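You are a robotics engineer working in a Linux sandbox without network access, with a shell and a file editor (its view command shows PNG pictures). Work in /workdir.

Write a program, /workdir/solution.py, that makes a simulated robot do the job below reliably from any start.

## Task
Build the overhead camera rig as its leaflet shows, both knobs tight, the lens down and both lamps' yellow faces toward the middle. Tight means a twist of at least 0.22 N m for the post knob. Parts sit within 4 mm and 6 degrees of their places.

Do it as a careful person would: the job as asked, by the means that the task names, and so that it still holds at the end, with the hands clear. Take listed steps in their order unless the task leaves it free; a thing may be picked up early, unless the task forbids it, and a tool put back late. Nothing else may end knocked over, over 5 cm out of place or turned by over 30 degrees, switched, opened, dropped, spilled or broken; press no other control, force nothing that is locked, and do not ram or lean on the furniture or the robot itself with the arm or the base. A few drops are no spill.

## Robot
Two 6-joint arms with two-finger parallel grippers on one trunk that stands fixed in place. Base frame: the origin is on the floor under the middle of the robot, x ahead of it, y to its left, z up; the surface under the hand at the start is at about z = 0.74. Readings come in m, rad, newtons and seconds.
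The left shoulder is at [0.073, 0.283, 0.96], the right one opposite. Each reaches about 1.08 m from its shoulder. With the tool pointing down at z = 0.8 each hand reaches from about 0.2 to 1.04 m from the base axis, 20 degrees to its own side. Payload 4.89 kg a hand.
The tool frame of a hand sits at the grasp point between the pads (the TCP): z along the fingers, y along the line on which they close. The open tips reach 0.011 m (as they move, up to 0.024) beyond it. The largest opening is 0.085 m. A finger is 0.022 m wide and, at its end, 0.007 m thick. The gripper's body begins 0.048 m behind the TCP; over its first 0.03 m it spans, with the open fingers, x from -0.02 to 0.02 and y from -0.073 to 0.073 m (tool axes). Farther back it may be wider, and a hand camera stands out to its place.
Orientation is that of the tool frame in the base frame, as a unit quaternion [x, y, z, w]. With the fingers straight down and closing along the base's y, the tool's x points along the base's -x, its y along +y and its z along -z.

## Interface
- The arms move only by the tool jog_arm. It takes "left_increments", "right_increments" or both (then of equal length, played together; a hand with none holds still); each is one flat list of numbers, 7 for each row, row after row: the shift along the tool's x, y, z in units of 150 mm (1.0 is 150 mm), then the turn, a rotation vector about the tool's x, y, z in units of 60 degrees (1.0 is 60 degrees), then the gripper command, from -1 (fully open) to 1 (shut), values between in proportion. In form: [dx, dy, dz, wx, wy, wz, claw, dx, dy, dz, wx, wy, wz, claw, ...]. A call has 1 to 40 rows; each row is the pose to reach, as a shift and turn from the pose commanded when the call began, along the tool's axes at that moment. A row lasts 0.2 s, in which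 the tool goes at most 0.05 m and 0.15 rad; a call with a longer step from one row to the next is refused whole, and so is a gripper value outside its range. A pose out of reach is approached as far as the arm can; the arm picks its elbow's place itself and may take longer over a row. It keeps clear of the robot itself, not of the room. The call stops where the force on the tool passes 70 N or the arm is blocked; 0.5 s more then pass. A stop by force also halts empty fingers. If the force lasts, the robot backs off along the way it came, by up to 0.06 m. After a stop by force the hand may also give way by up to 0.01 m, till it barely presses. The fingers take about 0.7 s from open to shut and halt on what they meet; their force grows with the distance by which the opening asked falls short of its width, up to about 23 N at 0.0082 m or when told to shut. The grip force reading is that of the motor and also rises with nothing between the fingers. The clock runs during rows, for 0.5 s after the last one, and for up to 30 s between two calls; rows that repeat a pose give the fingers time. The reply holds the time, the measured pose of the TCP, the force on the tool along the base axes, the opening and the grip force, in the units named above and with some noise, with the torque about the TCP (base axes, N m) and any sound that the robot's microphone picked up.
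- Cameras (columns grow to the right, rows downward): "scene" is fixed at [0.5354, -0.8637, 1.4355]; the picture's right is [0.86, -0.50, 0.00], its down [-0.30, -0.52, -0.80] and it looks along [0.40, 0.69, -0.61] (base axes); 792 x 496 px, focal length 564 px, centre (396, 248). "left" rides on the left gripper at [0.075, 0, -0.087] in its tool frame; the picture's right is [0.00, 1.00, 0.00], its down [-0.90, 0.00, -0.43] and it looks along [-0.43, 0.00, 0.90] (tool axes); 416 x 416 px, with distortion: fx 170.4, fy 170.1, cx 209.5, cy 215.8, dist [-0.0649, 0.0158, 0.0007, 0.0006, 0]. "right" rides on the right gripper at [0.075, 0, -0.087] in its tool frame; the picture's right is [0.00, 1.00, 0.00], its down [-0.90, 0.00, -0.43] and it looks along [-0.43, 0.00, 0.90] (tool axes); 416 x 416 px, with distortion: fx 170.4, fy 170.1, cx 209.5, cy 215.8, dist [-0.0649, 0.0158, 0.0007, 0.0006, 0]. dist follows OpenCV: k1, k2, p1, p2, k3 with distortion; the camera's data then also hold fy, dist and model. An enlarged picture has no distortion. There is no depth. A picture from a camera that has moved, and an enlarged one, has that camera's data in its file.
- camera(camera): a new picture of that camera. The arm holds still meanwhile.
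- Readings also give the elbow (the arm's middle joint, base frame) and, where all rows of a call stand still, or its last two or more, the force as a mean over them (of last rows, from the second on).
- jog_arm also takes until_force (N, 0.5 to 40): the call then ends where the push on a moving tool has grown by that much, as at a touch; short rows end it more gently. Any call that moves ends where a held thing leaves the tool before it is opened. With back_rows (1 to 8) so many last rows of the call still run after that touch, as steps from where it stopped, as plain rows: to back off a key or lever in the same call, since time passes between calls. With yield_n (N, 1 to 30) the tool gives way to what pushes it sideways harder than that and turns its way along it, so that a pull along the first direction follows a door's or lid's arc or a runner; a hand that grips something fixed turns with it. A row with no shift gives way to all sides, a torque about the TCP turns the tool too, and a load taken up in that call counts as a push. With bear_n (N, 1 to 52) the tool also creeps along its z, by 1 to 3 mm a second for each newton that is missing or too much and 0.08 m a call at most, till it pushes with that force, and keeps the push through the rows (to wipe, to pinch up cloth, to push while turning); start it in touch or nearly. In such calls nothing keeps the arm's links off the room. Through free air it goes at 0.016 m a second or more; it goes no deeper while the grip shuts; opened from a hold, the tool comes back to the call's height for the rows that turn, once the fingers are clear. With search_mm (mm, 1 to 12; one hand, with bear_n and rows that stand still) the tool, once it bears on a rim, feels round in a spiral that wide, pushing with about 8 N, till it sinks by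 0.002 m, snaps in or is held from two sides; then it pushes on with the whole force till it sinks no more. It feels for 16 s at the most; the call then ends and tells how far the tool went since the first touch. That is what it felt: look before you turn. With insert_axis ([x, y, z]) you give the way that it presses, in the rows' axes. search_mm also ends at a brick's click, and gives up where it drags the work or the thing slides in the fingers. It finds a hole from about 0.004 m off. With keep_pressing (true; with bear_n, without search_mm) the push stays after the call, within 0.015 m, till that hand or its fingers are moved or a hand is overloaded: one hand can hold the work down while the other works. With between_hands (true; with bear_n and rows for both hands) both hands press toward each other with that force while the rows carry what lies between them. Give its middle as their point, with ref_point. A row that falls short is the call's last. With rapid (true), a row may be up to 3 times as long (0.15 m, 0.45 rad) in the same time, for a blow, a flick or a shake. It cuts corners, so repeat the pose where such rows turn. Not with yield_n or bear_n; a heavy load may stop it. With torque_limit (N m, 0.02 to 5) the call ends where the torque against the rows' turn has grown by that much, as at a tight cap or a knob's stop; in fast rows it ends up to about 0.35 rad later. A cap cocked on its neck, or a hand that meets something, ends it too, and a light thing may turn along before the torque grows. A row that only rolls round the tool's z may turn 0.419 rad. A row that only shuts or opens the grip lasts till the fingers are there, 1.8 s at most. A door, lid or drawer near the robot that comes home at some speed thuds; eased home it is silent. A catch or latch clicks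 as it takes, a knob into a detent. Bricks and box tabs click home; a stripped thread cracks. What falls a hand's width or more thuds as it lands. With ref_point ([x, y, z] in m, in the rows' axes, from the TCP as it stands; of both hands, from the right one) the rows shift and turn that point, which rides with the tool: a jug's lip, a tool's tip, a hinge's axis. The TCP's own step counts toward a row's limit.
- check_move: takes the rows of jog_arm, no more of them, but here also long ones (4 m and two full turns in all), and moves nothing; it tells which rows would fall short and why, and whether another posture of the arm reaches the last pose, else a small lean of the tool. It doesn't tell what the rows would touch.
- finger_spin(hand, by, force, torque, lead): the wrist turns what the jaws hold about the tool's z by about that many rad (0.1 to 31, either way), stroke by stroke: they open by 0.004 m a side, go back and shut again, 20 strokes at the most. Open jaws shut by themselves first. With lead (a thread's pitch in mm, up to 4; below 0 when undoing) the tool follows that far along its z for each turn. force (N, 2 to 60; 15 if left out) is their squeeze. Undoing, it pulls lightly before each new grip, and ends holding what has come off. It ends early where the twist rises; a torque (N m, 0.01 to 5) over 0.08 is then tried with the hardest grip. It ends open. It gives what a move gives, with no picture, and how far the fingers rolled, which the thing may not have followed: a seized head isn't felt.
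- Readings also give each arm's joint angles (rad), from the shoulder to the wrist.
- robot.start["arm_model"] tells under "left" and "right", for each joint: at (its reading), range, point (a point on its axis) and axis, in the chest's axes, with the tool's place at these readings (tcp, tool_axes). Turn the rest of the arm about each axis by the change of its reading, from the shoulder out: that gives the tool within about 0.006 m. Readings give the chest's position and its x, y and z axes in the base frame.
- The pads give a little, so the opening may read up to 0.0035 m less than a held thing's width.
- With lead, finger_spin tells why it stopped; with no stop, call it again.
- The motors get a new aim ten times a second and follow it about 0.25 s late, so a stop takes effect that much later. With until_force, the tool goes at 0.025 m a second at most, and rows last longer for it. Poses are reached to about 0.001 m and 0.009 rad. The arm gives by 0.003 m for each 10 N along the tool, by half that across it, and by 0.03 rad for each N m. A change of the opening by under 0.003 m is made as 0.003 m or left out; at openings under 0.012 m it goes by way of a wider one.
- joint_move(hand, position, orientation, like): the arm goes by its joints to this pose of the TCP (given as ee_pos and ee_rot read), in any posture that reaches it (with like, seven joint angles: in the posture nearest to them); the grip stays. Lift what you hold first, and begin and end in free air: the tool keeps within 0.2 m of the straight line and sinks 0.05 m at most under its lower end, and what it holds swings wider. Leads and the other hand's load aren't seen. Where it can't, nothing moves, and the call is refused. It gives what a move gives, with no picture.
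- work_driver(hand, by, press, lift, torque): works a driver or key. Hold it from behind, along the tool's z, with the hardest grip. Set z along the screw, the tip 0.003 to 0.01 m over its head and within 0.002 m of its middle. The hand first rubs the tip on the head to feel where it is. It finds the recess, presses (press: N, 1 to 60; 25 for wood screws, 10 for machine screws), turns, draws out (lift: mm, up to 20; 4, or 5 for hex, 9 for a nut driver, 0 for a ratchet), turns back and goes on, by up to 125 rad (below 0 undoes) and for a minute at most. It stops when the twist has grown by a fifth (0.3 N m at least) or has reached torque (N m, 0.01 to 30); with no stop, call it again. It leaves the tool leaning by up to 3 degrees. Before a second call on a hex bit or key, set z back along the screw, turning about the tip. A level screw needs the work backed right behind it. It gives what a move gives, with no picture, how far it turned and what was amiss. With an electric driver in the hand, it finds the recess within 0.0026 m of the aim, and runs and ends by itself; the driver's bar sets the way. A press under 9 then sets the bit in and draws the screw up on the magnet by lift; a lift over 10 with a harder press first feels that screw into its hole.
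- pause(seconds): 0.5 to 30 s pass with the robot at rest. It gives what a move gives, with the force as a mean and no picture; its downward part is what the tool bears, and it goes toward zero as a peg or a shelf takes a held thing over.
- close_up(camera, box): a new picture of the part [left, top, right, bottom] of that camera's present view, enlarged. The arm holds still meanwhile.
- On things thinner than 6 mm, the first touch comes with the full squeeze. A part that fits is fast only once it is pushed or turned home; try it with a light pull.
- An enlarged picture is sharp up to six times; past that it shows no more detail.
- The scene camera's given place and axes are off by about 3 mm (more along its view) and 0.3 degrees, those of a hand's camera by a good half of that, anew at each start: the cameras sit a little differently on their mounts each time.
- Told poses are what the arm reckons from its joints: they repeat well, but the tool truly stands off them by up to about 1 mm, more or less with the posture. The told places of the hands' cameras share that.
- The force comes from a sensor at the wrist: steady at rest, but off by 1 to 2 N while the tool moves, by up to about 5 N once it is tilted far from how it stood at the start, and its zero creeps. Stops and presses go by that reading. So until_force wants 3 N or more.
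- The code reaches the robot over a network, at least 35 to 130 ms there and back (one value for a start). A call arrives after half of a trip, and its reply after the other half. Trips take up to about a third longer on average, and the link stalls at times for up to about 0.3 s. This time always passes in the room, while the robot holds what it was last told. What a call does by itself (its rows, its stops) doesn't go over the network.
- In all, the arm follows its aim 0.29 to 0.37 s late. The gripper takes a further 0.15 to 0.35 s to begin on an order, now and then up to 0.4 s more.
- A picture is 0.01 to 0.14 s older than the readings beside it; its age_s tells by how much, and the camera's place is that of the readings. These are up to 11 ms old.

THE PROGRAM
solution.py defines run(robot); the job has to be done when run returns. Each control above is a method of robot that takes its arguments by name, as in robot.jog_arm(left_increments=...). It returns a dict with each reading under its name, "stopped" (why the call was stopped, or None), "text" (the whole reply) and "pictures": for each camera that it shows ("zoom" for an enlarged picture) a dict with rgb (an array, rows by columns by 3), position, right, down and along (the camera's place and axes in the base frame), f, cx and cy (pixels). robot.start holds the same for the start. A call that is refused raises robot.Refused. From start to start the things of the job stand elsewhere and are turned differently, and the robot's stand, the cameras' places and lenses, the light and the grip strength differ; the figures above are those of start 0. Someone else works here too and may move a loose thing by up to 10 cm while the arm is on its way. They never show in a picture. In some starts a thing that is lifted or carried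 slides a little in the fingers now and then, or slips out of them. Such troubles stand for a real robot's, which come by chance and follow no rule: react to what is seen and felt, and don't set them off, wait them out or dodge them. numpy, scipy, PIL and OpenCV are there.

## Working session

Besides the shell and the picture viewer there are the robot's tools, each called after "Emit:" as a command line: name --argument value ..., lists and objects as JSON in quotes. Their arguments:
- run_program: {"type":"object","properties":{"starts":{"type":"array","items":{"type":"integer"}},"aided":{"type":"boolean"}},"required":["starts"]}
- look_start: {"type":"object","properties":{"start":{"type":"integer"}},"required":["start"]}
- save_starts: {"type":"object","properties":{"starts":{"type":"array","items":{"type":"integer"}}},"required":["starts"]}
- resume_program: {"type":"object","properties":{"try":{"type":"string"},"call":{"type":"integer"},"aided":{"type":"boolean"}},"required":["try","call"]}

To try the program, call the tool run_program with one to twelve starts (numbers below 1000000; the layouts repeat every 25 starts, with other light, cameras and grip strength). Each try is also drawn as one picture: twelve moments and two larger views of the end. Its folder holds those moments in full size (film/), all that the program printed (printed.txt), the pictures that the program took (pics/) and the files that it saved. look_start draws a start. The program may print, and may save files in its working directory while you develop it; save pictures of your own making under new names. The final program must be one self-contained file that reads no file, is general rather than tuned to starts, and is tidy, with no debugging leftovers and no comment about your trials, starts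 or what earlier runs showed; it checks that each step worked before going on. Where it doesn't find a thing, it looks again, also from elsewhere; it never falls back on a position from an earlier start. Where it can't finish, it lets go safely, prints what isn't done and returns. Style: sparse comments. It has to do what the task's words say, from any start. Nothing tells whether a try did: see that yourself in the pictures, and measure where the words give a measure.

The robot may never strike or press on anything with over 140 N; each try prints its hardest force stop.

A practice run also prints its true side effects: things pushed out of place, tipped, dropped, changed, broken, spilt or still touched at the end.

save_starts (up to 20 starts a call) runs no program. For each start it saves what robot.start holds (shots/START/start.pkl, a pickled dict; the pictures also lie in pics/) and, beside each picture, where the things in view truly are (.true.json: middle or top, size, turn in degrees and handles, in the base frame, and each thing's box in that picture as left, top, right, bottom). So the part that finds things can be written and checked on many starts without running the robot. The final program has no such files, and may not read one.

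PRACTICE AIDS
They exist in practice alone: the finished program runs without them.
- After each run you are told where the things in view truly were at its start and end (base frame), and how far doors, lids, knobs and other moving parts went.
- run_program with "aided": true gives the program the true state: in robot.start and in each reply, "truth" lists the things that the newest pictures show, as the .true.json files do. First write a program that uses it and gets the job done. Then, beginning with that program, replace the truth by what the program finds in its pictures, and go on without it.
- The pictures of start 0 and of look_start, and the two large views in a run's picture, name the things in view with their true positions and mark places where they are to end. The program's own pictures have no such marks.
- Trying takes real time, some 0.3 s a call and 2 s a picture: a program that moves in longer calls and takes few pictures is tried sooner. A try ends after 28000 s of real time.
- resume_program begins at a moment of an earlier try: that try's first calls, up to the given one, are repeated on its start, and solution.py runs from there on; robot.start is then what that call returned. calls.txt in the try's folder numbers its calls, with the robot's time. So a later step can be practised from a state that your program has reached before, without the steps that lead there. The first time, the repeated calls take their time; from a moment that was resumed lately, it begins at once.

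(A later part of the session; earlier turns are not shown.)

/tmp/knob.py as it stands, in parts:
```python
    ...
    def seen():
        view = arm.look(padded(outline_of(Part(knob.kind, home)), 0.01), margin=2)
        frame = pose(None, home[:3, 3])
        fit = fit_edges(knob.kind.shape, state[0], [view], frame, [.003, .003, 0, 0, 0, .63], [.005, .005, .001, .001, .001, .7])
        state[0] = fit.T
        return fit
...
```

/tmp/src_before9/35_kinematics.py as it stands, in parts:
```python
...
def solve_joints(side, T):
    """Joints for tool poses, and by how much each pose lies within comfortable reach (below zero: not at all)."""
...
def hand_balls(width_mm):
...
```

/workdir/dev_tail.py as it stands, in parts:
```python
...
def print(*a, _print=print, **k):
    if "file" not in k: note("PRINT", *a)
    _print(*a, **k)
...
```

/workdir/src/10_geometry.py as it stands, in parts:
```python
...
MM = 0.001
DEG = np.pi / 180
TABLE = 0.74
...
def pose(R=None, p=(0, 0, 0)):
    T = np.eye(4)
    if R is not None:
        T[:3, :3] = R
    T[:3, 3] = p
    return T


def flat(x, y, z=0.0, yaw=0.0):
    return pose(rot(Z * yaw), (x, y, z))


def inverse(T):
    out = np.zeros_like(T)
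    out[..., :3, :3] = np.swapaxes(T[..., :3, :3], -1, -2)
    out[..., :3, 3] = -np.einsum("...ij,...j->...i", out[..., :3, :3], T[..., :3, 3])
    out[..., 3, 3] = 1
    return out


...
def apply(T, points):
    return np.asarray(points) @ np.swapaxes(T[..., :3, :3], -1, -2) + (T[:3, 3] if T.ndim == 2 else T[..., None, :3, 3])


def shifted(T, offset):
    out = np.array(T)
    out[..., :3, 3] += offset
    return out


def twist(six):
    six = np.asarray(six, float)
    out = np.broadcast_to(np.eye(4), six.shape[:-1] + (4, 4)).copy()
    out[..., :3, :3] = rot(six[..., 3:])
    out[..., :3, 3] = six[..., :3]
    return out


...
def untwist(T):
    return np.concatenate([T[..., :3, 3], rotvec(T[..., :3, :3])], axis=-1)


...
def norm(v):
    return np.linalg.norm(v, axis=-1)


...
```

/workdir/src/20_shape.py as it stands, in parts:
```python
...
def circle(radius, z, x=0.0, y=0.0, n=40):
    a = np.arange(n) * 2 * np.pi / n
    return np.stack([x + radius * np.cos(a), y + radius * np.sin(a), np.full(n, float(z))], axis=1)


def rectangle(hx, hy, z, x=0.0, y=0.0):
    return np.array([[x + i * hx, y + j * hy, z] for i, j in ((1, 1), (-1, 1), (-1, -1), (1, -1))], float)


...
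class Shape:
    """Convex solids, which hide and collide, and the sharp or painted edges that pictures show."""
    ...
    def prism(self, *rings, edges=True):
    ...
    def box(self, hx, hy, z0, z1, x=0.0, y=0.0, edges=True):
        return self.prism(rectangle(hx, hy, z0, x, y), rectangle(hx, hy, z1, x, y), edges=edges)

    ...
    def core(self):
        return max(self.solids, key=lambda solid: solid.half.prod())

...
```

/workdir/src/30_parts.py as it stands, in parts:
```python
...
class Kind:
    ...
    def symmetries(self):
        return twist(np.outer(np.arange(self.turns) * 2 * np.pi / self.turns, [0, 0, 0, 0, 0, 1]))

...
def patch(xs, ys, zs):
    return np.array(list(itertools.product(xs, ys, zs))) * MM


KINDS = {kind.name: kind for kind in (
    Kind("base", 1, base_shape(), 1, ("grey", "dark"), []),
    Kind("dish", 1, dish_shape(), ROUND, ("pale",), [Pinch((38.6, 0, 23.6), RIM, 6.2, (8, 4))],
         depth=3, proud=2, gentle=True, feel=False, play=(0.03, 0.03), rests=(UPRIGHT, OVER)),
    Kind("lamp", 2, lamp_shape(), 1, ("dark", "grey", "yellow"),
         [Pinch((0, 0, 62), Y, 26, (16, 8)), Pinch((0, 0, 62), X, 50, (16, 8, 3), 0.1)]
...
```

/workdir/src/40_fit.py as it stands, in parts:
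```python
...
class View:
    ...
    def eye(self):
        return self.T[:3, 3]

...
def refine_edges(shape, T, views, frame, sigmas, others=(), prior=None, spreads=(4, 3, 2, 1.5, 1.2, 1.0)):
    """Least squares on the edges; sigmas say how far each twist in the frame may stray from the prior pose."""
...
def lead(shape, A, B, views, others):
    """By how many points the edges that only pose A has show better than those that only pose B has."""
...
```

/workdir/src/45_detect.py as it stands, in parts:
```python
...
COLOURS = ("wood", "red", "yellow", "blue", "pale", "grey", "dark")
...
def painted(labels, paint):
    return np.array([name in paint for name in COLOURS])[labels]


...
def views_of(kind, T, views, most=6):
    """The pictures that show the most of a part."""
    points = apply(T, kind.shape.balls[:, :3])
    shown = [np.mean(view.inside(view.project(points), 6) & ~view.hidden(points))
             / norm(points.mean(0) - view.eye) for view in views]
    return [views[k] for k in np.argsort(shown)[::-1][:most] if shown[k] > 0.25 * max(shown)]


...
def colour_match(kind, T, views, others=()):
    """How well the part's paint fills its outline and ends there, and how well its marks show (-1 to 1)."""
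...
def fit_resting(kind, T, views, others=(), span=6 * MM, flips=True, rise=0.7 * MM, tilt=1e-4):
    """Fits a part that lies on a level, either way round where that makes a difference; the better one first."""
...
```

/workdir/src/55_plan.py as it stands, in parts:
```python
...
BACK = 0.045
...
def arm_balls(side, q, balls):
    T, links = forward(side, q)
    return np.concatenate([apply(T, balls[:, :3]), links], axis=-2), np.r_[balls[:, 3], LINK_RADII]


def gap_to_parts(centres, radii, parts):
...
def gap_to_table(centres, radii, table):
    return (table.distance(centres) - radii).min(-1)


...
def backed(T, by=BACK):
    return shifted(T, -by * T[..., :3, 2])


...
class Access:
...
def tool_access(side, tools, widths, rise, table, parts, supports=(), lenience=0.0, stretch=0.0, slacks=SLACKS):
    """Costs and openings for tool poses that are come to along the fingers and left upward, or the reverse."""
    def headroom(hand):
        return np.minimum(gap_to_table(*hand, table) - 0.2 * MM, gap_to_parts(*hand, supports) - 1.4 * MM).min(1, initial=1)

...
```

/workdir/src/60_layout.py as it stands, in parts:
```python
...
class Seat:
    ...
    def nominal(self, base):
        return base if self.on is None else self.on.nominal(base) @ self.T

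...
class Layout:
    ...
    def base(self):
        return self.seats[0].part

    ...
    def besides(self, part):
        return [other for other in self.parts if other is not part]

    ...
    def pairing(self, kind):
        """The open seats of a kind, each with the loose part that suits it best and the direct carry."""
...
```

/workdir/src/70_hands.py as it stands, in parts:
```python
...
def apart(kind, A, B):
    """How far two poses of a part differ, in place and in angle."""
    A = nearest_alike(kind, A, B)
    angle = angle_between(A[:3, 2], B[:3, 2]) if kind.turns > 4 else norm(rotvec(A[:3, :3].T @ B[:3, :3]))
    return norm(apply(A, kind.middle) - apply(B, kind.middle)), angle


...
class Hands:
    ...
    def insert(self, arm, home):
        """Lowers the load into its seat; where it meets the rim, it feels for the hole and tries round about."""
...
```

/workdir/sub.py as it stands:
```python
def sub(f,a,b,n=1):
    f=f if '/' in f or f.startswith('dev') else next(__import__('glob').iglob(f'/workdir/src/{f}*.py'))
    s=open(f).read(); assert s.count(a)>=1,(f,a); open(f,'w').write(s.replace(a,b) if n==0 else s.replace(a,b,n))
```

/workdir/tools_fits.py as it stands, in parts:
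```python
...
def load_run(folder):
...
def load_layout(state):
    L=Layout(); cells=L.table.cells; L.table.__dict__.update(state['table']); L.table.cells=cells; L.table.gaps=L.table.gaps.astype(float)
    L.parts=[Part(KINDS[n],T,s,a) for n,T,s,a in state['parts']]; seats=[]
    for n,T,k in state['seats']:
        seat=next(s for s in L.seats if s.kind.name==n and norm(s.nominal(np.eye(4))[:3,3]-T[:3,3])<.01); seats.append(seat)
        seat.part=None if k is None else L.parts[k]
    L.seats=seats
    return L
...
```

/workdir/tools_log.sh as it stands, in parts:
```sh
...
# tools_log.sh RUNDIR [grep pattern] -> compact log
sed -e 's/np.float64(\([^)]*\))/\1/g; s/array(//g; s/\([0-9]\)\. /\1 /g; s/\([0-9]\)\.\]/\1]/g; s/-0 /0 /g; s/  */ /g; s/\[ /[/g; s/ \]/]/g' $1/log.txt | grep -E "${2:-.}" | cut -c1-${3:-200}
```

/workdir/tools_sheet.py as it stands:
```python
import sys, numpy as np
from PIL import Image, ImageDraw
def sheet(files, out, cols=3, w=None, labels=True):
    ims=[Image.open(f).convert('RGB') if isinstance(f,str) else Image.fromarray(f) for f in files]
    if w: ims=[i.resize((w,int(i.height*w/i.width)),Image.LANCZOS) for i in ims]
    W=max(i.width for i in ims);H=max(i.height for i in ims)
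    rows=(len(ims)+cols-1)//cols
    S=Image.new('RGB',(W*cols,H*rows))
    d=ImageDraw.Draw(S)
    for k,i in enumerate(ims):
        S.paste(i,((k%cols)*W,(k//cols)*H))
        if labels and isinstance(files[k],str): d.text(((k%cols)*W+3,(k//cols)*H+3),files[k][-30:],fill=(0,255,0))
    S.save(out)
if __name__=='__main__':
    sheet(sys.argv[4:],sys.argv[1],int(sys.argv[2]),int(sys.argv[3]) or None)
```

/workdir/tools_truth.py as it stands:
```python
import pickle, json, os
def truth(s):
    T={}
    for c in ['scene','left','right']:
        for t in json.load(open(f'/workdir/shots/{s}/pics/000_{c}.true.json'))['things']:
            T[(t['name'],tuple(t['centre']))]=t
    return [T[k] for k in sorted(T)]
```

View /workdir/runs/045_start123/film.png

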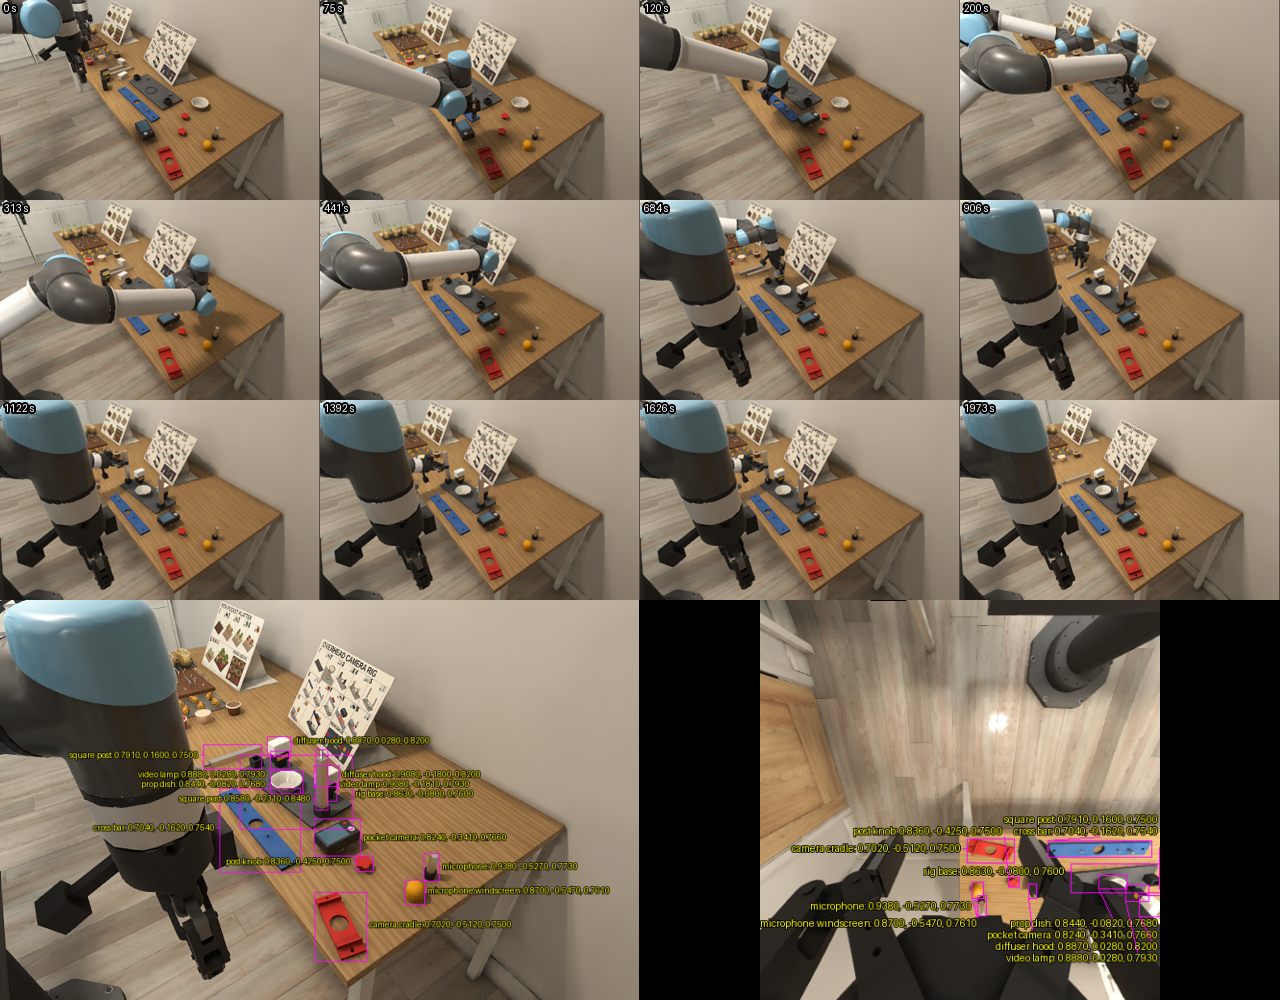

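View /tmp/a.png

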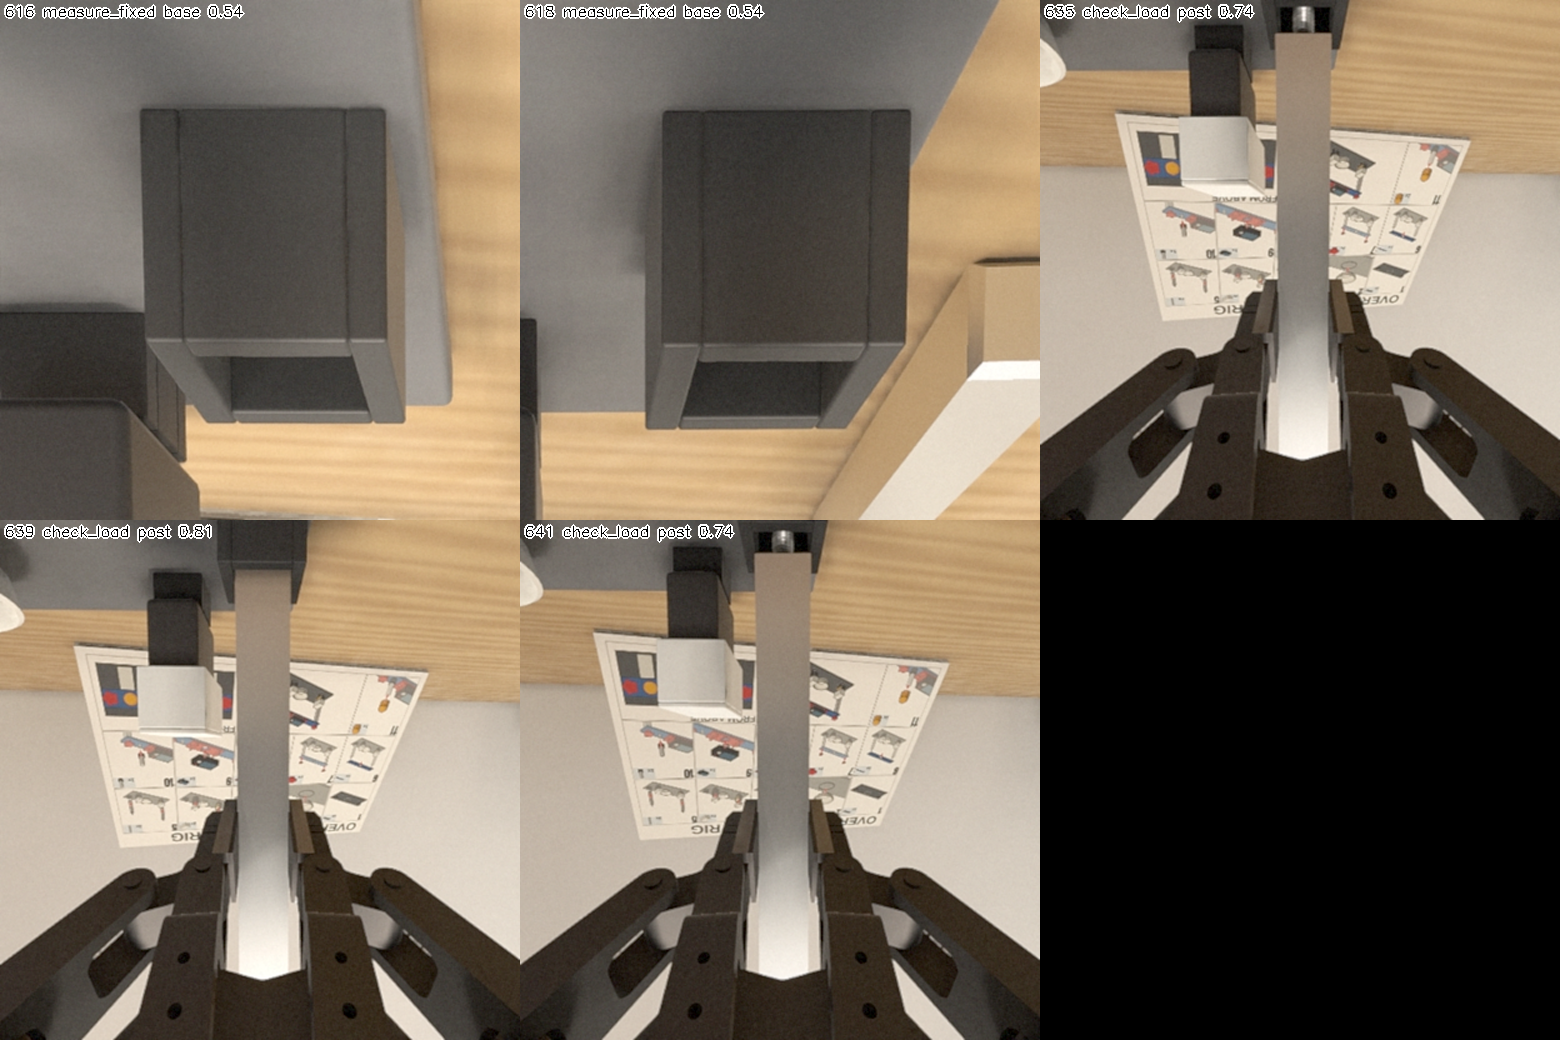

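```bash
cd /workdir && python3 tools_fits.py runs/045_start123 /tmp/a.png 623 739 795 && cat > /tmp/t.py <<'E'
import sys; sys.path.insert(0,'/workdir')
from tools_fits import *
np.set_printoptions(precision=2,suppress=True,linewidth=200)
D=load_run('runs/045_start123'); kind=KINDS['post']
for c in (434,466,544,623,739,795):
    es=[e for e in D['fits'] if c-2<=e['call']<=c and e['kind']=='post']
    e=es[0]; views=[D['view'][n] for n in e['views']]; others=e['bodies']
    for e in es:
        T=e['fit']; core=pose(None,kind.shape.core.middle); U=T@core@twist(np.pi*np.eye(6)[3])@inverse(core)
        print(c,round(e['score'],2),apply(T,kind.middle)*1000,T[:3,2],'lead',round(lead(kind.shape,U,T,views,others),1),np.array(colour_match(kind,T,views,others)))
E
python3 /tmp/t.py 2>&1 | tail -26
```

```text
434 0.53 [820.54 275.55 751.11] [ 1.    0.04 -0.  ] lead -86.2 [0.95 0.71 0.8 ]
434 0.53 [820.54 275.55 751.11] [ 1.    0.04 -0.  ] lead -86.2 [0.95 0.71 0.8 ]
434 0.4 [818.41 275.47 751.43] [-1.   -0.04 -0.  ] lead -2.7 [0.89 0.62 0.  ]
434 0.52 [801.57 274.75 751.12] [-1.   -0.04 -0.  ] lead -46.2 [0.94 0.69 0.76]
466 0.61 [855.01 222.06 750.57] [1.   0.01 0.  ] lead -75.7 [0.94 0.72 0.84]
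466 0.6 [855.04 222.06 750.56] [1.   0.01 0.  ] lead -74.7 [0.94 0.72 0.84]
466 0.48 [854.03 222.05 750.39] [-1.   -0.01  0.  ] lead -3.6 [0.91 0.65 0.02]
466 0.6 [835.91 221.92 750.48] [-1.   -0.01  0.  ] lead -43.5 [0.9  0.7  0.67]
544 0.62 [836.88 221.54 751.2 ] [ 0.97  0.25 -0.  ] lead -66.4 [0.95 0.93 0.88]
544 0.62 [836.88 221.54 751.21] [ 0.97  0.25 -0.  ] lead -66.2 [0.95 0.93 0.88]
544 0.47 [836.19 221.37 751.73] [-0.97 -0.25 -0.  ] lead 2.9 [0.89 0.85 0.  ]
544 0.6 [818.41 216.77 751.28] [-0.97 -0.25 -0.  ] lead -27.1 [0.93 0.92 0.8 ]
623 0.67 [944.57 137.38 750.92] [-0.99 -0.15  0.  ] lead -23.7 [0.88 0.96 0.56]
623 0.67 [944.57 137.38 750.92] [-0.99 -0.15  0.  ] lead -23.7 [0.88 0.96 0.56]
623 0.55 [945.55 137.55 750.93] [0.99 0.15 0.  ] lead -5.0 [ 0.85  0.87 -0.04]
623 0.71 [963.27 140.28 751.02] [0.99 0.15 0.  ] lead -93.8 [0.89 0.95 0.61]
739 0.51 [811.   159.64 751.78] [1. 0. 0.] lead 7.0 [0.94 0.82 0.68]
739 0.51 [810.77 159.63 751.54] [1. 0. 0.] lead 4.2 [0.94 0.82 0.72]
739 0.43 [811.18 159.63 750.65] [-1. -0.  0.] lead 0.5 [ 0.87  0.74 -0.08]
739 0.61 [791.56 159.58 751.04] [-1. -0. -0.] lead -100.8 [0.95 0.79 0.64]
795 0.56 [810.89 159.67 751.98] [1. 0. 0.] lead 1.6 [0.94 0.95 0.68]
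795 0.56 [810.89 159.67 751.99] [1. 0. 0.] lead 1.5 [0.94 0.95 0.68]
795 0.46 [812.2  159.68 750.97] [-1. -0.  0.] lead -0.5 [ 0.86  0.86 -0.08]
795 0.64 [791.53 159.64 751.11] [-1. -0.  0.] lead -87.3 [0.95 0.94 0.68]
```

View /tmp/a.png

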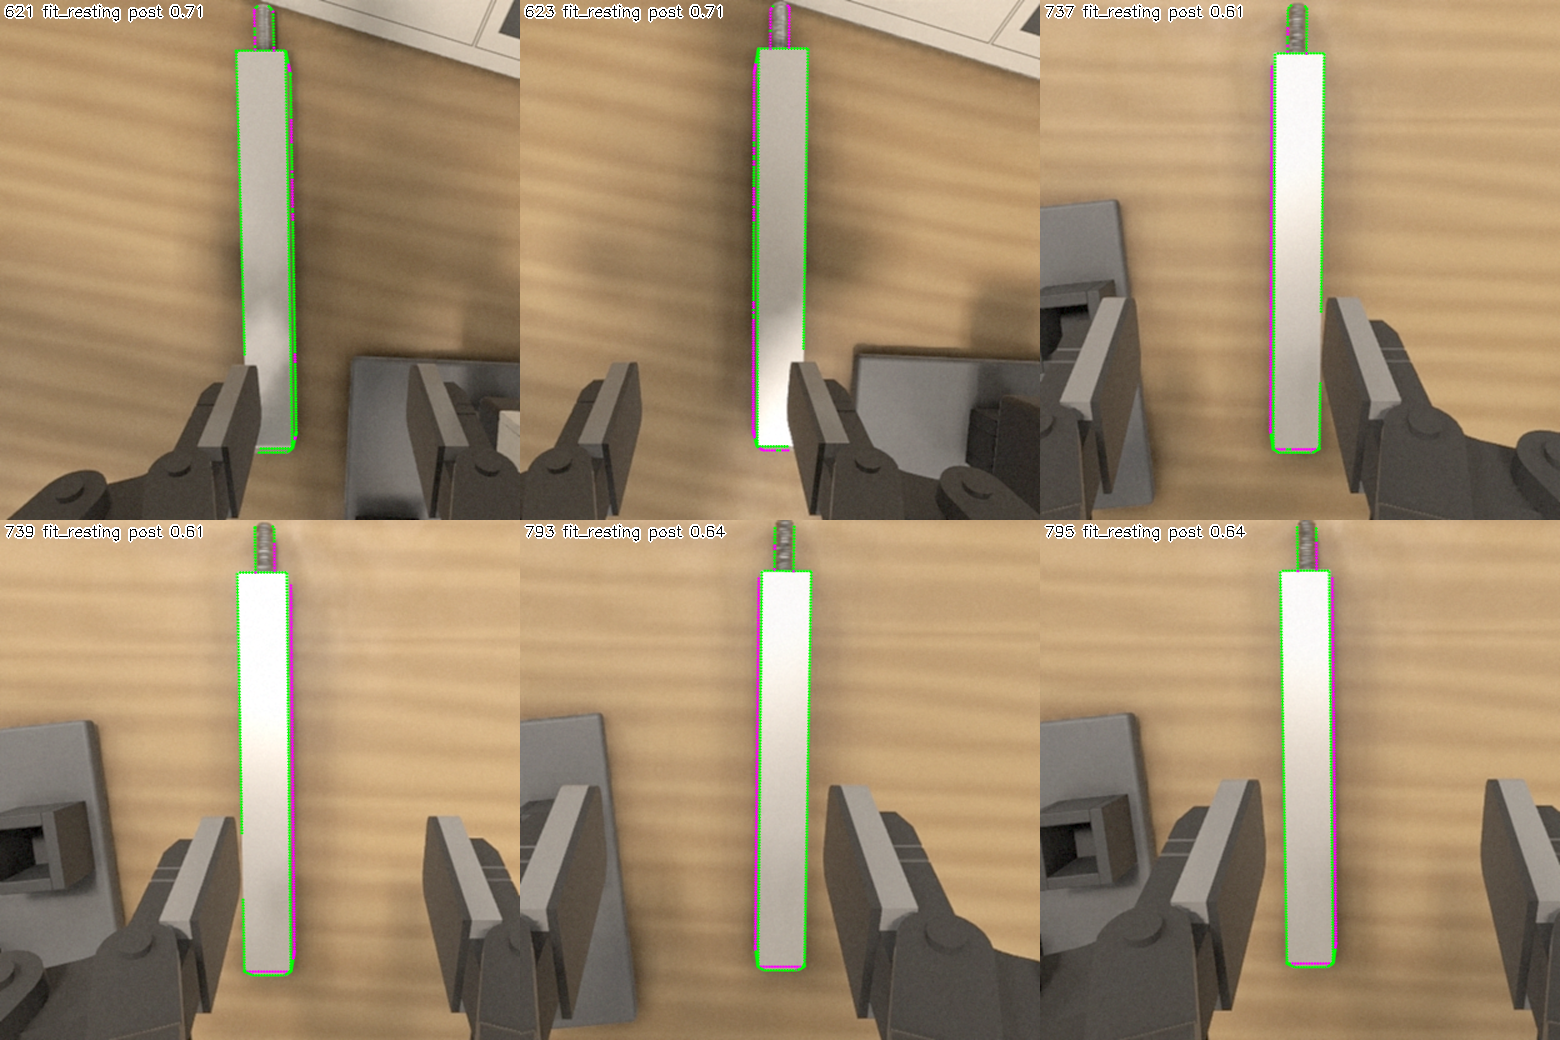

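```bash
cd /workdir && cat > /tmp/e.py <<'E'
from sub import sub
sub('30','''    shape = Shape().prism(rectangle(7.2, 7.2, 0), rectangle(10, 10, 3), rectangle(10, 10, 170))
''','''    shape = Shape().prism(rectangle(7.2, 7.2, 0), rectangle(10, 10, 3)).box(10, 10, 3, 170)
''')
E
PYTHONPATH=. python3 /tmp/e.py; cat > exp/ends.py <<'E'
"""ends.py kind runs... : for each close look at a loose part, does fit_resting from the reversed pose come out right"""
import sys; sys.path.insert(0,'/workdir')
from tools_fits import *
import dev_common as C
np.set_printoptions(precision=2,suppress=True,linewidth=200)
kind=KINDS[sys.argv[1]]; core=pose(None,kind.shape.core.middle)
def reverse(T): return flat(*apply(T,kind.shape.core.middle),np.pi)@flat(*-apply(T,kind.shape.core.middle))@T
for run in sorted(f for a in sys.argv[2:] for f in glob.glob('/workdir/runs/'+a)):
    D=load_run(run); out=[]; seen={}
    for e in D['fits']:
        if e['kind']==kind.name and e['why']=='fit_resting' and len(e['views'])==2 and e['score']>seen.get(e['call'],dict(score=0.3))['score']: seen[e['call']]=e
    for c,e in list(seen.items())[:5]:
        views=[D['view'][n] for n in e['views']]; T=e['fit']; U=reverse(T)
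        U=refine_edges(kind.shape,U,views,pose(None,apply(U,kind.middle)),[MM]*3+[.002]*3,e['bodies']).T
        a,b=lead(kind.shape,reverse(T),T,views,e['bodies']),lead(kind.shape,reverse(U),U,views,e['bodies'])
        s=next((k for k,s in reversed(list(enumerate(D['surveys']))) if s[-1]<c and k%2==0),0)
        out.append(f'{c}:{a:.0f}/{b:.0f}')
        if len(out)<=2 and len(D['surveys'])>s+1:
            vs=views_of(kind,T,[D['view'][n] for n in D['surveys'][s]+D['surveys'][s+1]])
            f=refine_edges(kind.shape,T,vs,pose(None,apply(T,kind.middle)),[2*MM]*3+[.002]*3); T=f.T; U=refine_edges(kind.shape,reverse(T),vs,pose(None,apply(T,kind.middle)),[MM]*3+[.002]*3).T
            if f.score>.4: out[-1]+=f'(s {lead(kind.shape,reverse(T),T,vs,()):.0f}/{lead(kind.shape,reverse(U),U,vs,()):.0f})'
    print(run[-12:],*out,flush=True)
E
export OMP_NUM_THREADS=1; (python3 exp/ends.py post '045_*' > /tmp/a.txt 2>&1 & python3 exp/ends.py post '042_*' > /tmp/b.txt 2>&1; wait); cat /tmp/a.txt /tmp/b.txt | cut -c1-200 | tail -24
```

```text
045_start120 143:-25/21(s -113/48) 165:-49/42 347:-33/32 383:-20/19
045_start121 317:-36/36(s -61/57) 353:-28/27(s -53/43)
045_start122 267:-33/27(s -144/115) 300:-23/24(s -55/45)
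045_start123 434:-25/24(s -6/-4) 466:-17/17(s -74/74) 544:-27/26 623:-33/34 739:-68/65
045_start124 324:-33/25(s -34/36) 356:-29/28(s -65/51)
045_start127 303:-27/25(s -94/85) 323:-40/36 334:-56/56 367:-37/37 433:-13/13
045_start128 330:-36/28(s -65/43) 362:-32/31(s -76/57)
045_start129 175:-5/-4(s 52/-52) 195:-46/34 375:-31/30 414:-50/35
045_start130 269:-27/25(s -64/53) 316:-33/32(s -83/92)
045_start131 366:-21/21(s -35/34) 398:-32/30(s -53/54)
42_start1026 145:14/-16(s 40/-46) 165:-43/14 347:-45/46 379:-23/23
42_start1034 345:-29/28(s -64/57) 447:-31/31(s -96/91)
42_start1039 497:-21/21(s -27/13) 530:-16/16(s -77/25)
42_start1046 379:-34/34(s -69/23) 410:-30/28(s -88/60)
42_start1051 286:-24/21(s -56/36) 307:10/-13 498:-56/50 533:-25/24
42_start1069 182:-13/11(s -98/82) 204:-34/32 388:-40/38 423:-22/19
42_start1071 336:-29/28(s -80/58) 368:-27/26(s -67/43)
42_start1078 354:-14/13(s -63/52) 386:-27/27(s -61/55)
42_start1084 347:-31/30(s -71/65) 382:-19/18(s -69/72)
042_start110 481:-22/20(s -50/44) 512:-23/23(s -61/65)
```

```bash
cd /workdir && python3 tools_fits.py runs/045 /tmp/a.png 129:175 123:466 && python3 tools_fits.py runs/042 /tmp/b.png 1026:145 1051:307 && python3 -c "
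import cv2,numpy as np
a,b=cv2.imread('/tmp/a.png'),cv2.imread('/tmp/b.png'); 
r=lambda a: np.hstack([a[:520],a[520:,:520]])
cv2.imwrite('/tmp/a.png',cv2.resize(np.vstack([r(a),r(b)]),None,fx=.75,fy=.75,interpolation=cv2.INTER_AREA))"; grep -h "loose post" runs/045_start129/log.txt runs/042_start1026/log.txt runs/042_start1051/log.txt | sed 's/np.float64//g' | cut -c1-120
```

```text
[175]   loose post [(0.8), (0.69)] [-1.4 -1.1  1.5  0.   0.  -3.2]
[195]   loose post [(0.64), (0.52)] [ 0.7 -0.4  0.5 -0.   0.  -3.5]
[375]   loose post [(0.42), (0.39)] [-0.1 -0.5  1.3 -0.   0.  -4.4]
[414]   loose post [(0.74), (0.62)] [ 0.2 -0.4  0.6  0.   0.  -0.2]
[145]   loose post [(0.63), (0.53)] [-0.  -0.6 -0.2 -0.   0.   0.6]
[165]   loose post [(0.71), (0.58)] [ 0.1 -0.2  0.6  0.  -0.   0.2]
[347]   loose post [(0.64), (0.6)] [ 1.1 -0.7 -1.1 -0.   0.  -0.2]
[379]   loose post [(0.48), (0.45)] [-0.2 -0.3 -0.6 -0.   0.   1.3]
[286]   loose post [(0.74), (0.61)] [ 0.1  0.3 -0.3  0.   0.  -0.1]
[307]   loose post [(0.79), (0.67)] [-0.2 -0.2 -0.1 -0.   0.   4.1]
[498]   loose post [(0.51), (0.46)] [ 0.1  0.2 -0.5 -0.  -0.   1.9]
[533]   loose post [(0.59), (0.54)] [-0.1 -0.  -0.1 -0.   0.  -0.8]
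```

View /tmp/a.png

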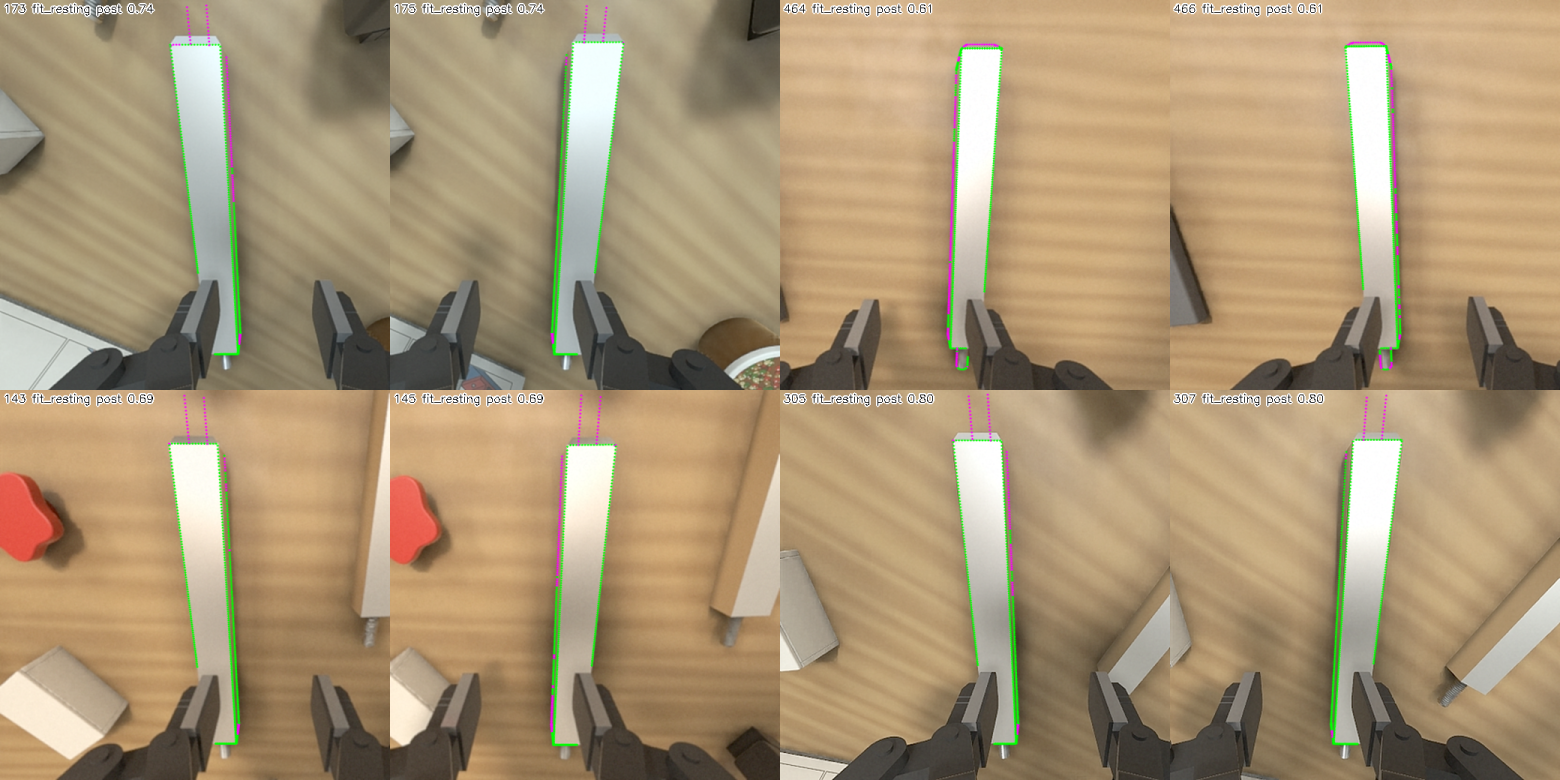

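```bash
cd /workdir && cat > /tmp/e.py <<'E'
from sub import sub
sub('30','''         marks=(("pale", patch([-10.2], [-5, 0, 5], [7, 15, 158, 166])),
                ("wood", np.vstack([patch([-8], [-9, 9], [178, 183, 188]), patch([0], [-4, 4], [-8, -12])])))),''',
'''         marks=((("pale",), patch([-10.2], [-5, 0, 5], [7, 15, 158, 166])),
                (("pale", "grey", "dark"), patch([-4.3], [-0.5, 0.5], range(177, 189, 2))),
                (("wood",), np.vstack([patch([-8], [-9, 9], [178, 183, 188]), patch([-2], [-0.5, 0.5], range(-15, -4, 2))])))),''')
sub('30','marks=(("yellow", patch(','marks=((("yellow",), patch(')
sub('30','marks=(("blue", patch([-36, -30, -24], [-15, 0, 15], [52.3])), ("pale", patch(','marks=((("blue",), patch([-36, -30, -24], [-15, 0, 15], [52.3])), (("pale",), patch(')
sub('30','marks=(("dark", circle(','marks=((("dark",), circle(')
sub('45','for colour, points in kind.marks:','for mark, points in kind.marks:')
sub('45','np.where(label == COLOURS.index(colour), 1, -1)','np.where(painted(label, mark), 1, -1)')
E
PYTHONPATH=. python3 /tmp/e.py; cat > exp/ends.py <<'E'
"""ends.py kind runs... : for each close look at a loose part, the two fits from the logged prior and from the reversed prior"""
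import sys; sys.path.insert(0,'/workdir')
from tools_fits import *
kind=KINDS[sys.argv[1]]
def reverse(T): return flat(*apply(T,kind.shape.core.middle),np.pi)@flat(*-apply(T,kind.shape.core.middle))@T
for run in sorted(f for a in sys.argv[2:] for f in glob.glob('/workdir/runs/'+a)):
    D=load_run(run); out=[]; seen={}
    for e in D['fits']:
        if e['kind']==kind.name and e['why']=='fit_resting' and len(e['views'])==2: seen.setdefault(e['call'],e)
    for c,e in list(seen.items())[:5]:
        views=[D['view'][n] for n in e['views']]; T=e['prior']
        found=fit_resting(kind,reverse(T),views,e['bodies'],8*MM,True,3*MM,1e-4)
        same=[p.score for p in found if apart(kind,p.T,T)[1]<1]; other=[p.score for p in found if apart(kind,p.T,T)[1]>=1]
        out.append(f'{c}:'+(f'{max(same):.2f}' if same else '-')+'/'+(f'{max(other):.2f}' if other else '-'))
    print(run[-12:],*out,flush=True)
E
export OMP_NUM_THREADS=1; (python3 exp/ends.py post '045_*' > /tmp/a.txt 2>&1 & python3 exp/ends.py post '042_*' > /tmp/b.txt 2>&1; wait); cat /tmp/a.txt /tmp/b.txt | cut -c1-200 | tail -24
```

```text
045_start120 143:0.92/- 165:0.89/- 347:0.75/- 383:0.54/-
045_start121 317:0.50/- 353:0.43/-
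045_start122 267:0.69/- 300:0.49/-
045_start123 434:0.46/- 466:0.54/- 544:0.71/- 623:-/0.75 739:-/0.54
045_start124 324:0.51/- 356:0.46/-
045_start127 303:0.60/- 323:0.69/- 334:0.65/- 367:0.47/- 433:0.56/0.42
045_start128 330:0.51/- 362:0.53/-
045_start129 175:0.83/0.57 195:0.65/- 375:0.43/- 414:0.75/0.38
045_start130 269:0.54/- 316:0.62/-
045_start131 366:0.86/- 398:0.58/-
42_start1026 145:0.62/0.51 165:0.70/- 347:0.65/- 379:0.49/-
42_start1034 345:0.44/- 383:0.00/0.01 447:0.56/-
42_start1039 497:0.47/- 530:0.54/-
42_start1046 379:0.53/- 410:0.49/-
42_start1051 286:0.71/- 307:0.80/0.57 498:0.51/- 533:0.59/-
42_start1069 182:0.80/0.63 204:0.72/- 388:0.63/- 423:0.46/-
42_start1071 336:0.52/- 368:0.48/-
42_start1078 354:0.49/0.34 386:0.47/-
42_start1084 347:0.52/- 382:0.56/-
042_start110 481:0.48/- 512:0.68/-
```

```bash
cd /workdir; export OMP_NUM_THREADS=1; (python3 exp/ends.py lamp '045_*' > /tmp/a.txt 2>&1 & (python3 exp/ends.py bar '045_*'; python3 exp/ends.py camera '045_*')  > /tmp/b.txt 2>&1; wait); cat /tmp/a.txt /tmp/b.txt | cut -c1-200 | tail -34
```

```text
045_start120 209:0.74/- 245:0.83/-
045_start121 184:0.68/- 217:0.82/-
045_start122 127:0.77/- 163:0.66/-
045_start123 293:0.66/- 328:0.80/-
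045_start124 188:0.82/- 220:0.46/-
045_start127 177:0.55/- 213:0.58/-
045_start128 179:0.74/- 216:0.85/-
045_start129 238:0.83/- 270:0.86/-
045_start130 131:0.74/- 166:0.77/-
045_start131 158:0.60/- 194:0.80/-
045_start120 422:0.76/-
045_start121 55:0.67/- 75:0.63/- 394:0.62/-
045_start122 339:0.65/- 425:0.65/-
045_start123 80:0.64/- 102:0.63/-
045_start124 397:0.72/-
045_start127 55:0.69/- 75:0.71/- 473:0.70/-
045_start128 403:0.66/-
045_start129 54:0.67/- 74:0.65/- 451:0.65/-
045_start130 367:0.70/-
045_start131 436:0.67/-
045_start120 566:0.99/-
045_start121 537:0.80/-
045_start122 597:0.71/-
045_start123 54:0.76/- 74:0.92/-
045_start124 562:0.61/-
045_start127 612:1.00/-
045_start128 544:0.90/-
045_start129 588:0.90/-
045_start130 537:0.81/-
045_start131 581:0.70/-
```

```bash
cd /workdir && f(){ sed 's/np.float64//g; s/np.int64//g' | grep -vE "last|base seen|dish seen|at seat" | cut -c1-170; }; grep -B9 -A10 "does not show" runs/045_start122/log.txt | f; echo; grep -B9 -A10 "does not show" runs/045_start123/log.txt | f
```

```text
[331]   fixed post 0.64 378 [ 1.5 -0.4 -1.   1.2 -0.9  3.1] [0.1 0.5 0.4]
[335]   fixed post 0.74 174 [ 3.   1.6 -0.5  0.4  1.5  2. ] [0.1 0.1 0.1]
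[339]   loose bar [(0.65), (0.65)] [ 1.2 -1.1 -0.2  1.9  0.6  2.6]
[345]   grip right 0.05 0.05 [ 0.   0.7 -0.8  1.1  0.6  0.7]
[347]   load  [(0.74), (0.74), (0.75)] [-0.  -0.   0.  -0.  -0.   0.5] 0.05
[348] STOP jog_arm stopped in row 6 (right hand): the held thing left the tool; the commanded pose is now the measured one
[351]   wide 0.2 254 False [  39.5   -1.6  -39.2  -29.4 -593.8   14.5]
[351]   load SLID [(0.12), (0.19), (0.24)] [ 4.4 -0.1  3.5 -1.3 62.3 -9.2] 0.0311
[351] PRINT Trouble: the bar does not show in the fingers
[352] aside failed the bar has left the fingers
[401] rough [('bar', (0.68), array([701.8, -97. , 752.7]), array([0., 0., 1.]))]
[411] found [('bar', (0.62), array([701.5, -97.2, 752.4]), array([-0.,  0.,  1.]))]
[411] MOUNT bar 0.36 -1 lean [10, 10] t 639.5
[417]   fixed post 0.65 374 [ 1.6 -0.6 -0.8  0.9 -1.2  3.3] [0.1 0.5 0.4]
[421]   fixed post 0.78 174 [ 3.   1.5 -0.3 -0.5  1.7  2.7] [0.1 0.1 0.1]

[161]   set down -0.0003 [0.1 0.3 1.3]
[168]   loose knob [(0.42)] [-0.6 -0.5 -0.1 -0.   0.  12. ]
[168] MOUNT dish 0.15 -1 lean [16, 16] t 278.3
[174]   fixed base 0.53 962 [ 0.8  0.7 -0.7  0.1  1.5 -0.7] [0.  0.1 0.1]
[178]   loose dish [(0.68)] [-2.2 -0.4 -0.4  0.  -0.   0. ]
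[184]   grip right 0.0053 0.0062 [ 0.2 -0.1  0.  -2.5 -0.7  4.6]
[188]   wide 0.32 406 False [  0.8  -1.6 -18.6 -57.6  -2.6  15.7]
[188]   load SLID [(0.06), (0.1), (0.22)] [  -2.1   -0.2   -4.4  -58.8 -106.9    6. ] 0.0045
[188] PRINT Trouble: the dish does not show in the fingers
[192]   wide 0.34 395 True [ -0.7  -3.3 -12.5 -81.1  16.3   6.9]
[192]   load SLID [(0.06), (0.1), (0.34)] [ -0.7  -3.3 -12.5 -81.1  16.3   6.9] 0.0045
[194]   load  [(0.37), (0.39), (0.44)] [-0.   0.   0.   1.   0.2 -1. ] 0.0045
[196]   load  [(0.38), (0.4), (0.46)] [-0.   0.1  0.   1.9  0.3 -0.3] 0.0045
[197]   set down -0.0014 [-0.1  0.7  0. ]
[204]   loose dish [(0.65)] [ 2.5  1.3  1.4  0.  -0.   0. ]
[250] MOUNT dish 0.14 -1 lean [16, 16] t 373.3
[256]   fixed base 0.53 962 [ 0.7  0.7 -1.   1.1 -0.4 -0.2] [0.  0.1 0.1]
[260]   loose dish [(0.59)] [ 0.1  0.3 -0.   0.  -0.  -0. ]
```

```bash
cd /workdir && cat > /tmp/t.py <<'E'
import sys; sys.path.insert(0,'/workdir')
from tools_fits import *
import dev_common as C
np.set_printoptions(precision=1,suppress=True,linewidth=200)
D=load_run('runs/045_start123'); kind=KINDS['post']; L=load_layout(D['states'][456])
seat,part,carry=L.pairing(kind)[0]; print(carry.cost,carry.side,carry.put[:3,3]*1000,carry.put[:3,2]*100)
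e=[e for e in D['fits'] if 472<=e['call']<=474][0]; v=D['view'][e['views'][0]]
held=inverse(v.tool)@e['prior']; plan=inverse(carry.take)@part.T
print('held vs plan',untwist(inverse(plan)@held)*1000)
b=[e for e in D['fits'] if 460<=e['call']<=462][0]; home0=seat.nominal(L.base.T); mouth=home0[:3,3]+Z*.028
along=(b['fit']@seat.T)[:3,0]; home=flat(*(apply(b['fit']@inverse(L.base.T),mouth)-Z*.028),np.arctan2(along[1],along[0])); print('home',untwist(inverse(home0)@home)*1000)
parts=L.besides(part); sup=[p for p in parts if p.kind.name=='base']
for name,H,T in (('plan',plan,home0),('real',held,home)):
    tools=T@kind.symmetries@inverse(H)
    print(name,tool_access(1,tools,np.full(4,.02),.034,L.table,parts,sup,lenience=1.4*MM)[0])
    k=np.argmin(norm(tools[:,:3,3]-carry.put[:3,3])+norm(tools[:,:3,2]-carry.put[:3,2])); t=tools[k]
    stops=np.stack([t,backed(t,BACK/2),backed(t),shifted(t,Z*.017),shifted(t,Z*.034)]); q,spare=solve_joints(1,stops); hb=arm_balls(1,q,hand_balls(20))
    print(spare*1000,q[:,5]/DEG,'cam',(t[2]@[.075,0,-.087,1]-TABLE)*1000,'table',gap_to_table(*hb,L.table)*1000,'body',gap_to_table(hb[0][:,hb[1]>.01],hb[1][hb[1]>.01],L.table)*1000,'parts',gap_to_parts(*hb,parts)*1000)
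E
python3 /tmp/t.py 2>&1 | tail -26
```

```text
1.7515926604258762 1 [812.4  65.5 881.5] [ 97.9  10.3 -17.4]
held vs plan [ 0.1  0.   0.   0.   3.2 -0. ]
home [-0.3 -1.1 -1.6 -0.  -0.  -2.6]
plan [inf inf inf 1.3]
[75.2 75.6 76.1 75.2 75.2] [-5.8 -6.  -6.3 -5.8 -5.8] cam 82.75448685987452 table [ 7.3 16.8 29.1 24.  40.8] body [ 7.3 16.8 29.1 24.  40.8] parts [40.2 57.4 60.  54.4 60. ]
real [inf inf inf inf]
[74.4 74.8 75.2 74.4 74.4] [-5.6 -5.9 -6.1 -5.6 -5.6] cam 80.74042005392013 table [ 4.7 14.2 26.5 21.4 38.2] body [ 4.7 14.2 26.5 21.4 38.2] parts [38.5 55.9 60.  52.6 60. ]
```

```bash
cd /workdir && cat > /tmp/e.py <<'E'
from sub import sub
sub('55','''        keep = np.minimum(headroom(shut), narrow - 2.5 * MM) > -lenience
''','''        keep = (headroom(shut) > -lenience) & (narrow > 2.5 * MM - 2 * lenience)
''')
sub('55','''np.where(np.minimum(headroom(wide), room - 2.5 * MM) > -lenience, cost, np.inf)''','''np.where((headroom(wide) > -lenience) & (room > 2.5 * MM - 2 * lenience), cost, np.inf)''')
E
PYTHONPATH=. python3 /tmp/e.py; cat runs/0{21,26,27,32,33,34,36,42,45}_*/printed.txt | grep Trouble | sed 's/Trouble: //' | sort | uniq -c | sort -rn | head -40; for r in runs/0{32,33,34,42,45}_*; do grep -h "left the tool" $r/log.txt | grep STOP | sed -E 's/.*row ([0-9]+).*/\1/' | tr '\n' ' '; done
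```

```text
     14 the post has left the fingers
     11 the camera cannot be taken as it lies
      8 the bar has left the fingers
      6 the knob is not where it was
      6 the cradle cannot be taken as it lies
      6 the base is not found
      5 the windscreen is not found
      5 the post is not where it was
      5 the post cannot be taken as it lies
      5 the bar is not found
      4 the post does not go into its seat
      4 the hood does not go into its seat
      4 the base is not where it was
      4 the bar is not where it was
      3 the post is not found
      3 the post cannot be put as it is held
      3 the knob has left the fingers
      2 the fingers did not get the cradle
      2 the fingers did not get the camera
      2 the dish is not where it was
      2 the cradle has left the fingers
      2 the camera is not where it was
      2 the camera has left the fingers
      2 the bar does not show in the fingers
      1 there is no free way
      1 the windscreen does not show in the fingers
      1 the post did not meet its seat
      1 the microphone does not show in the fingers
      1 the lamp has left the fingers
      1 the hood is not where it was
      1 the fingers met something
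      1 the dish does not show in the fingers
      1 the cradle does not show in the fingers
      1 the base's way does not come clear
      1 the base does not come to its place
      1 the bar cannot be put as it is held
      1 not found: lamp
5 5 19 6 4 9 15 1 4 5 6 19 9 15 5 20 10 14 17 7 6 11 1 1 23 8 5 1 6 5 18 
```

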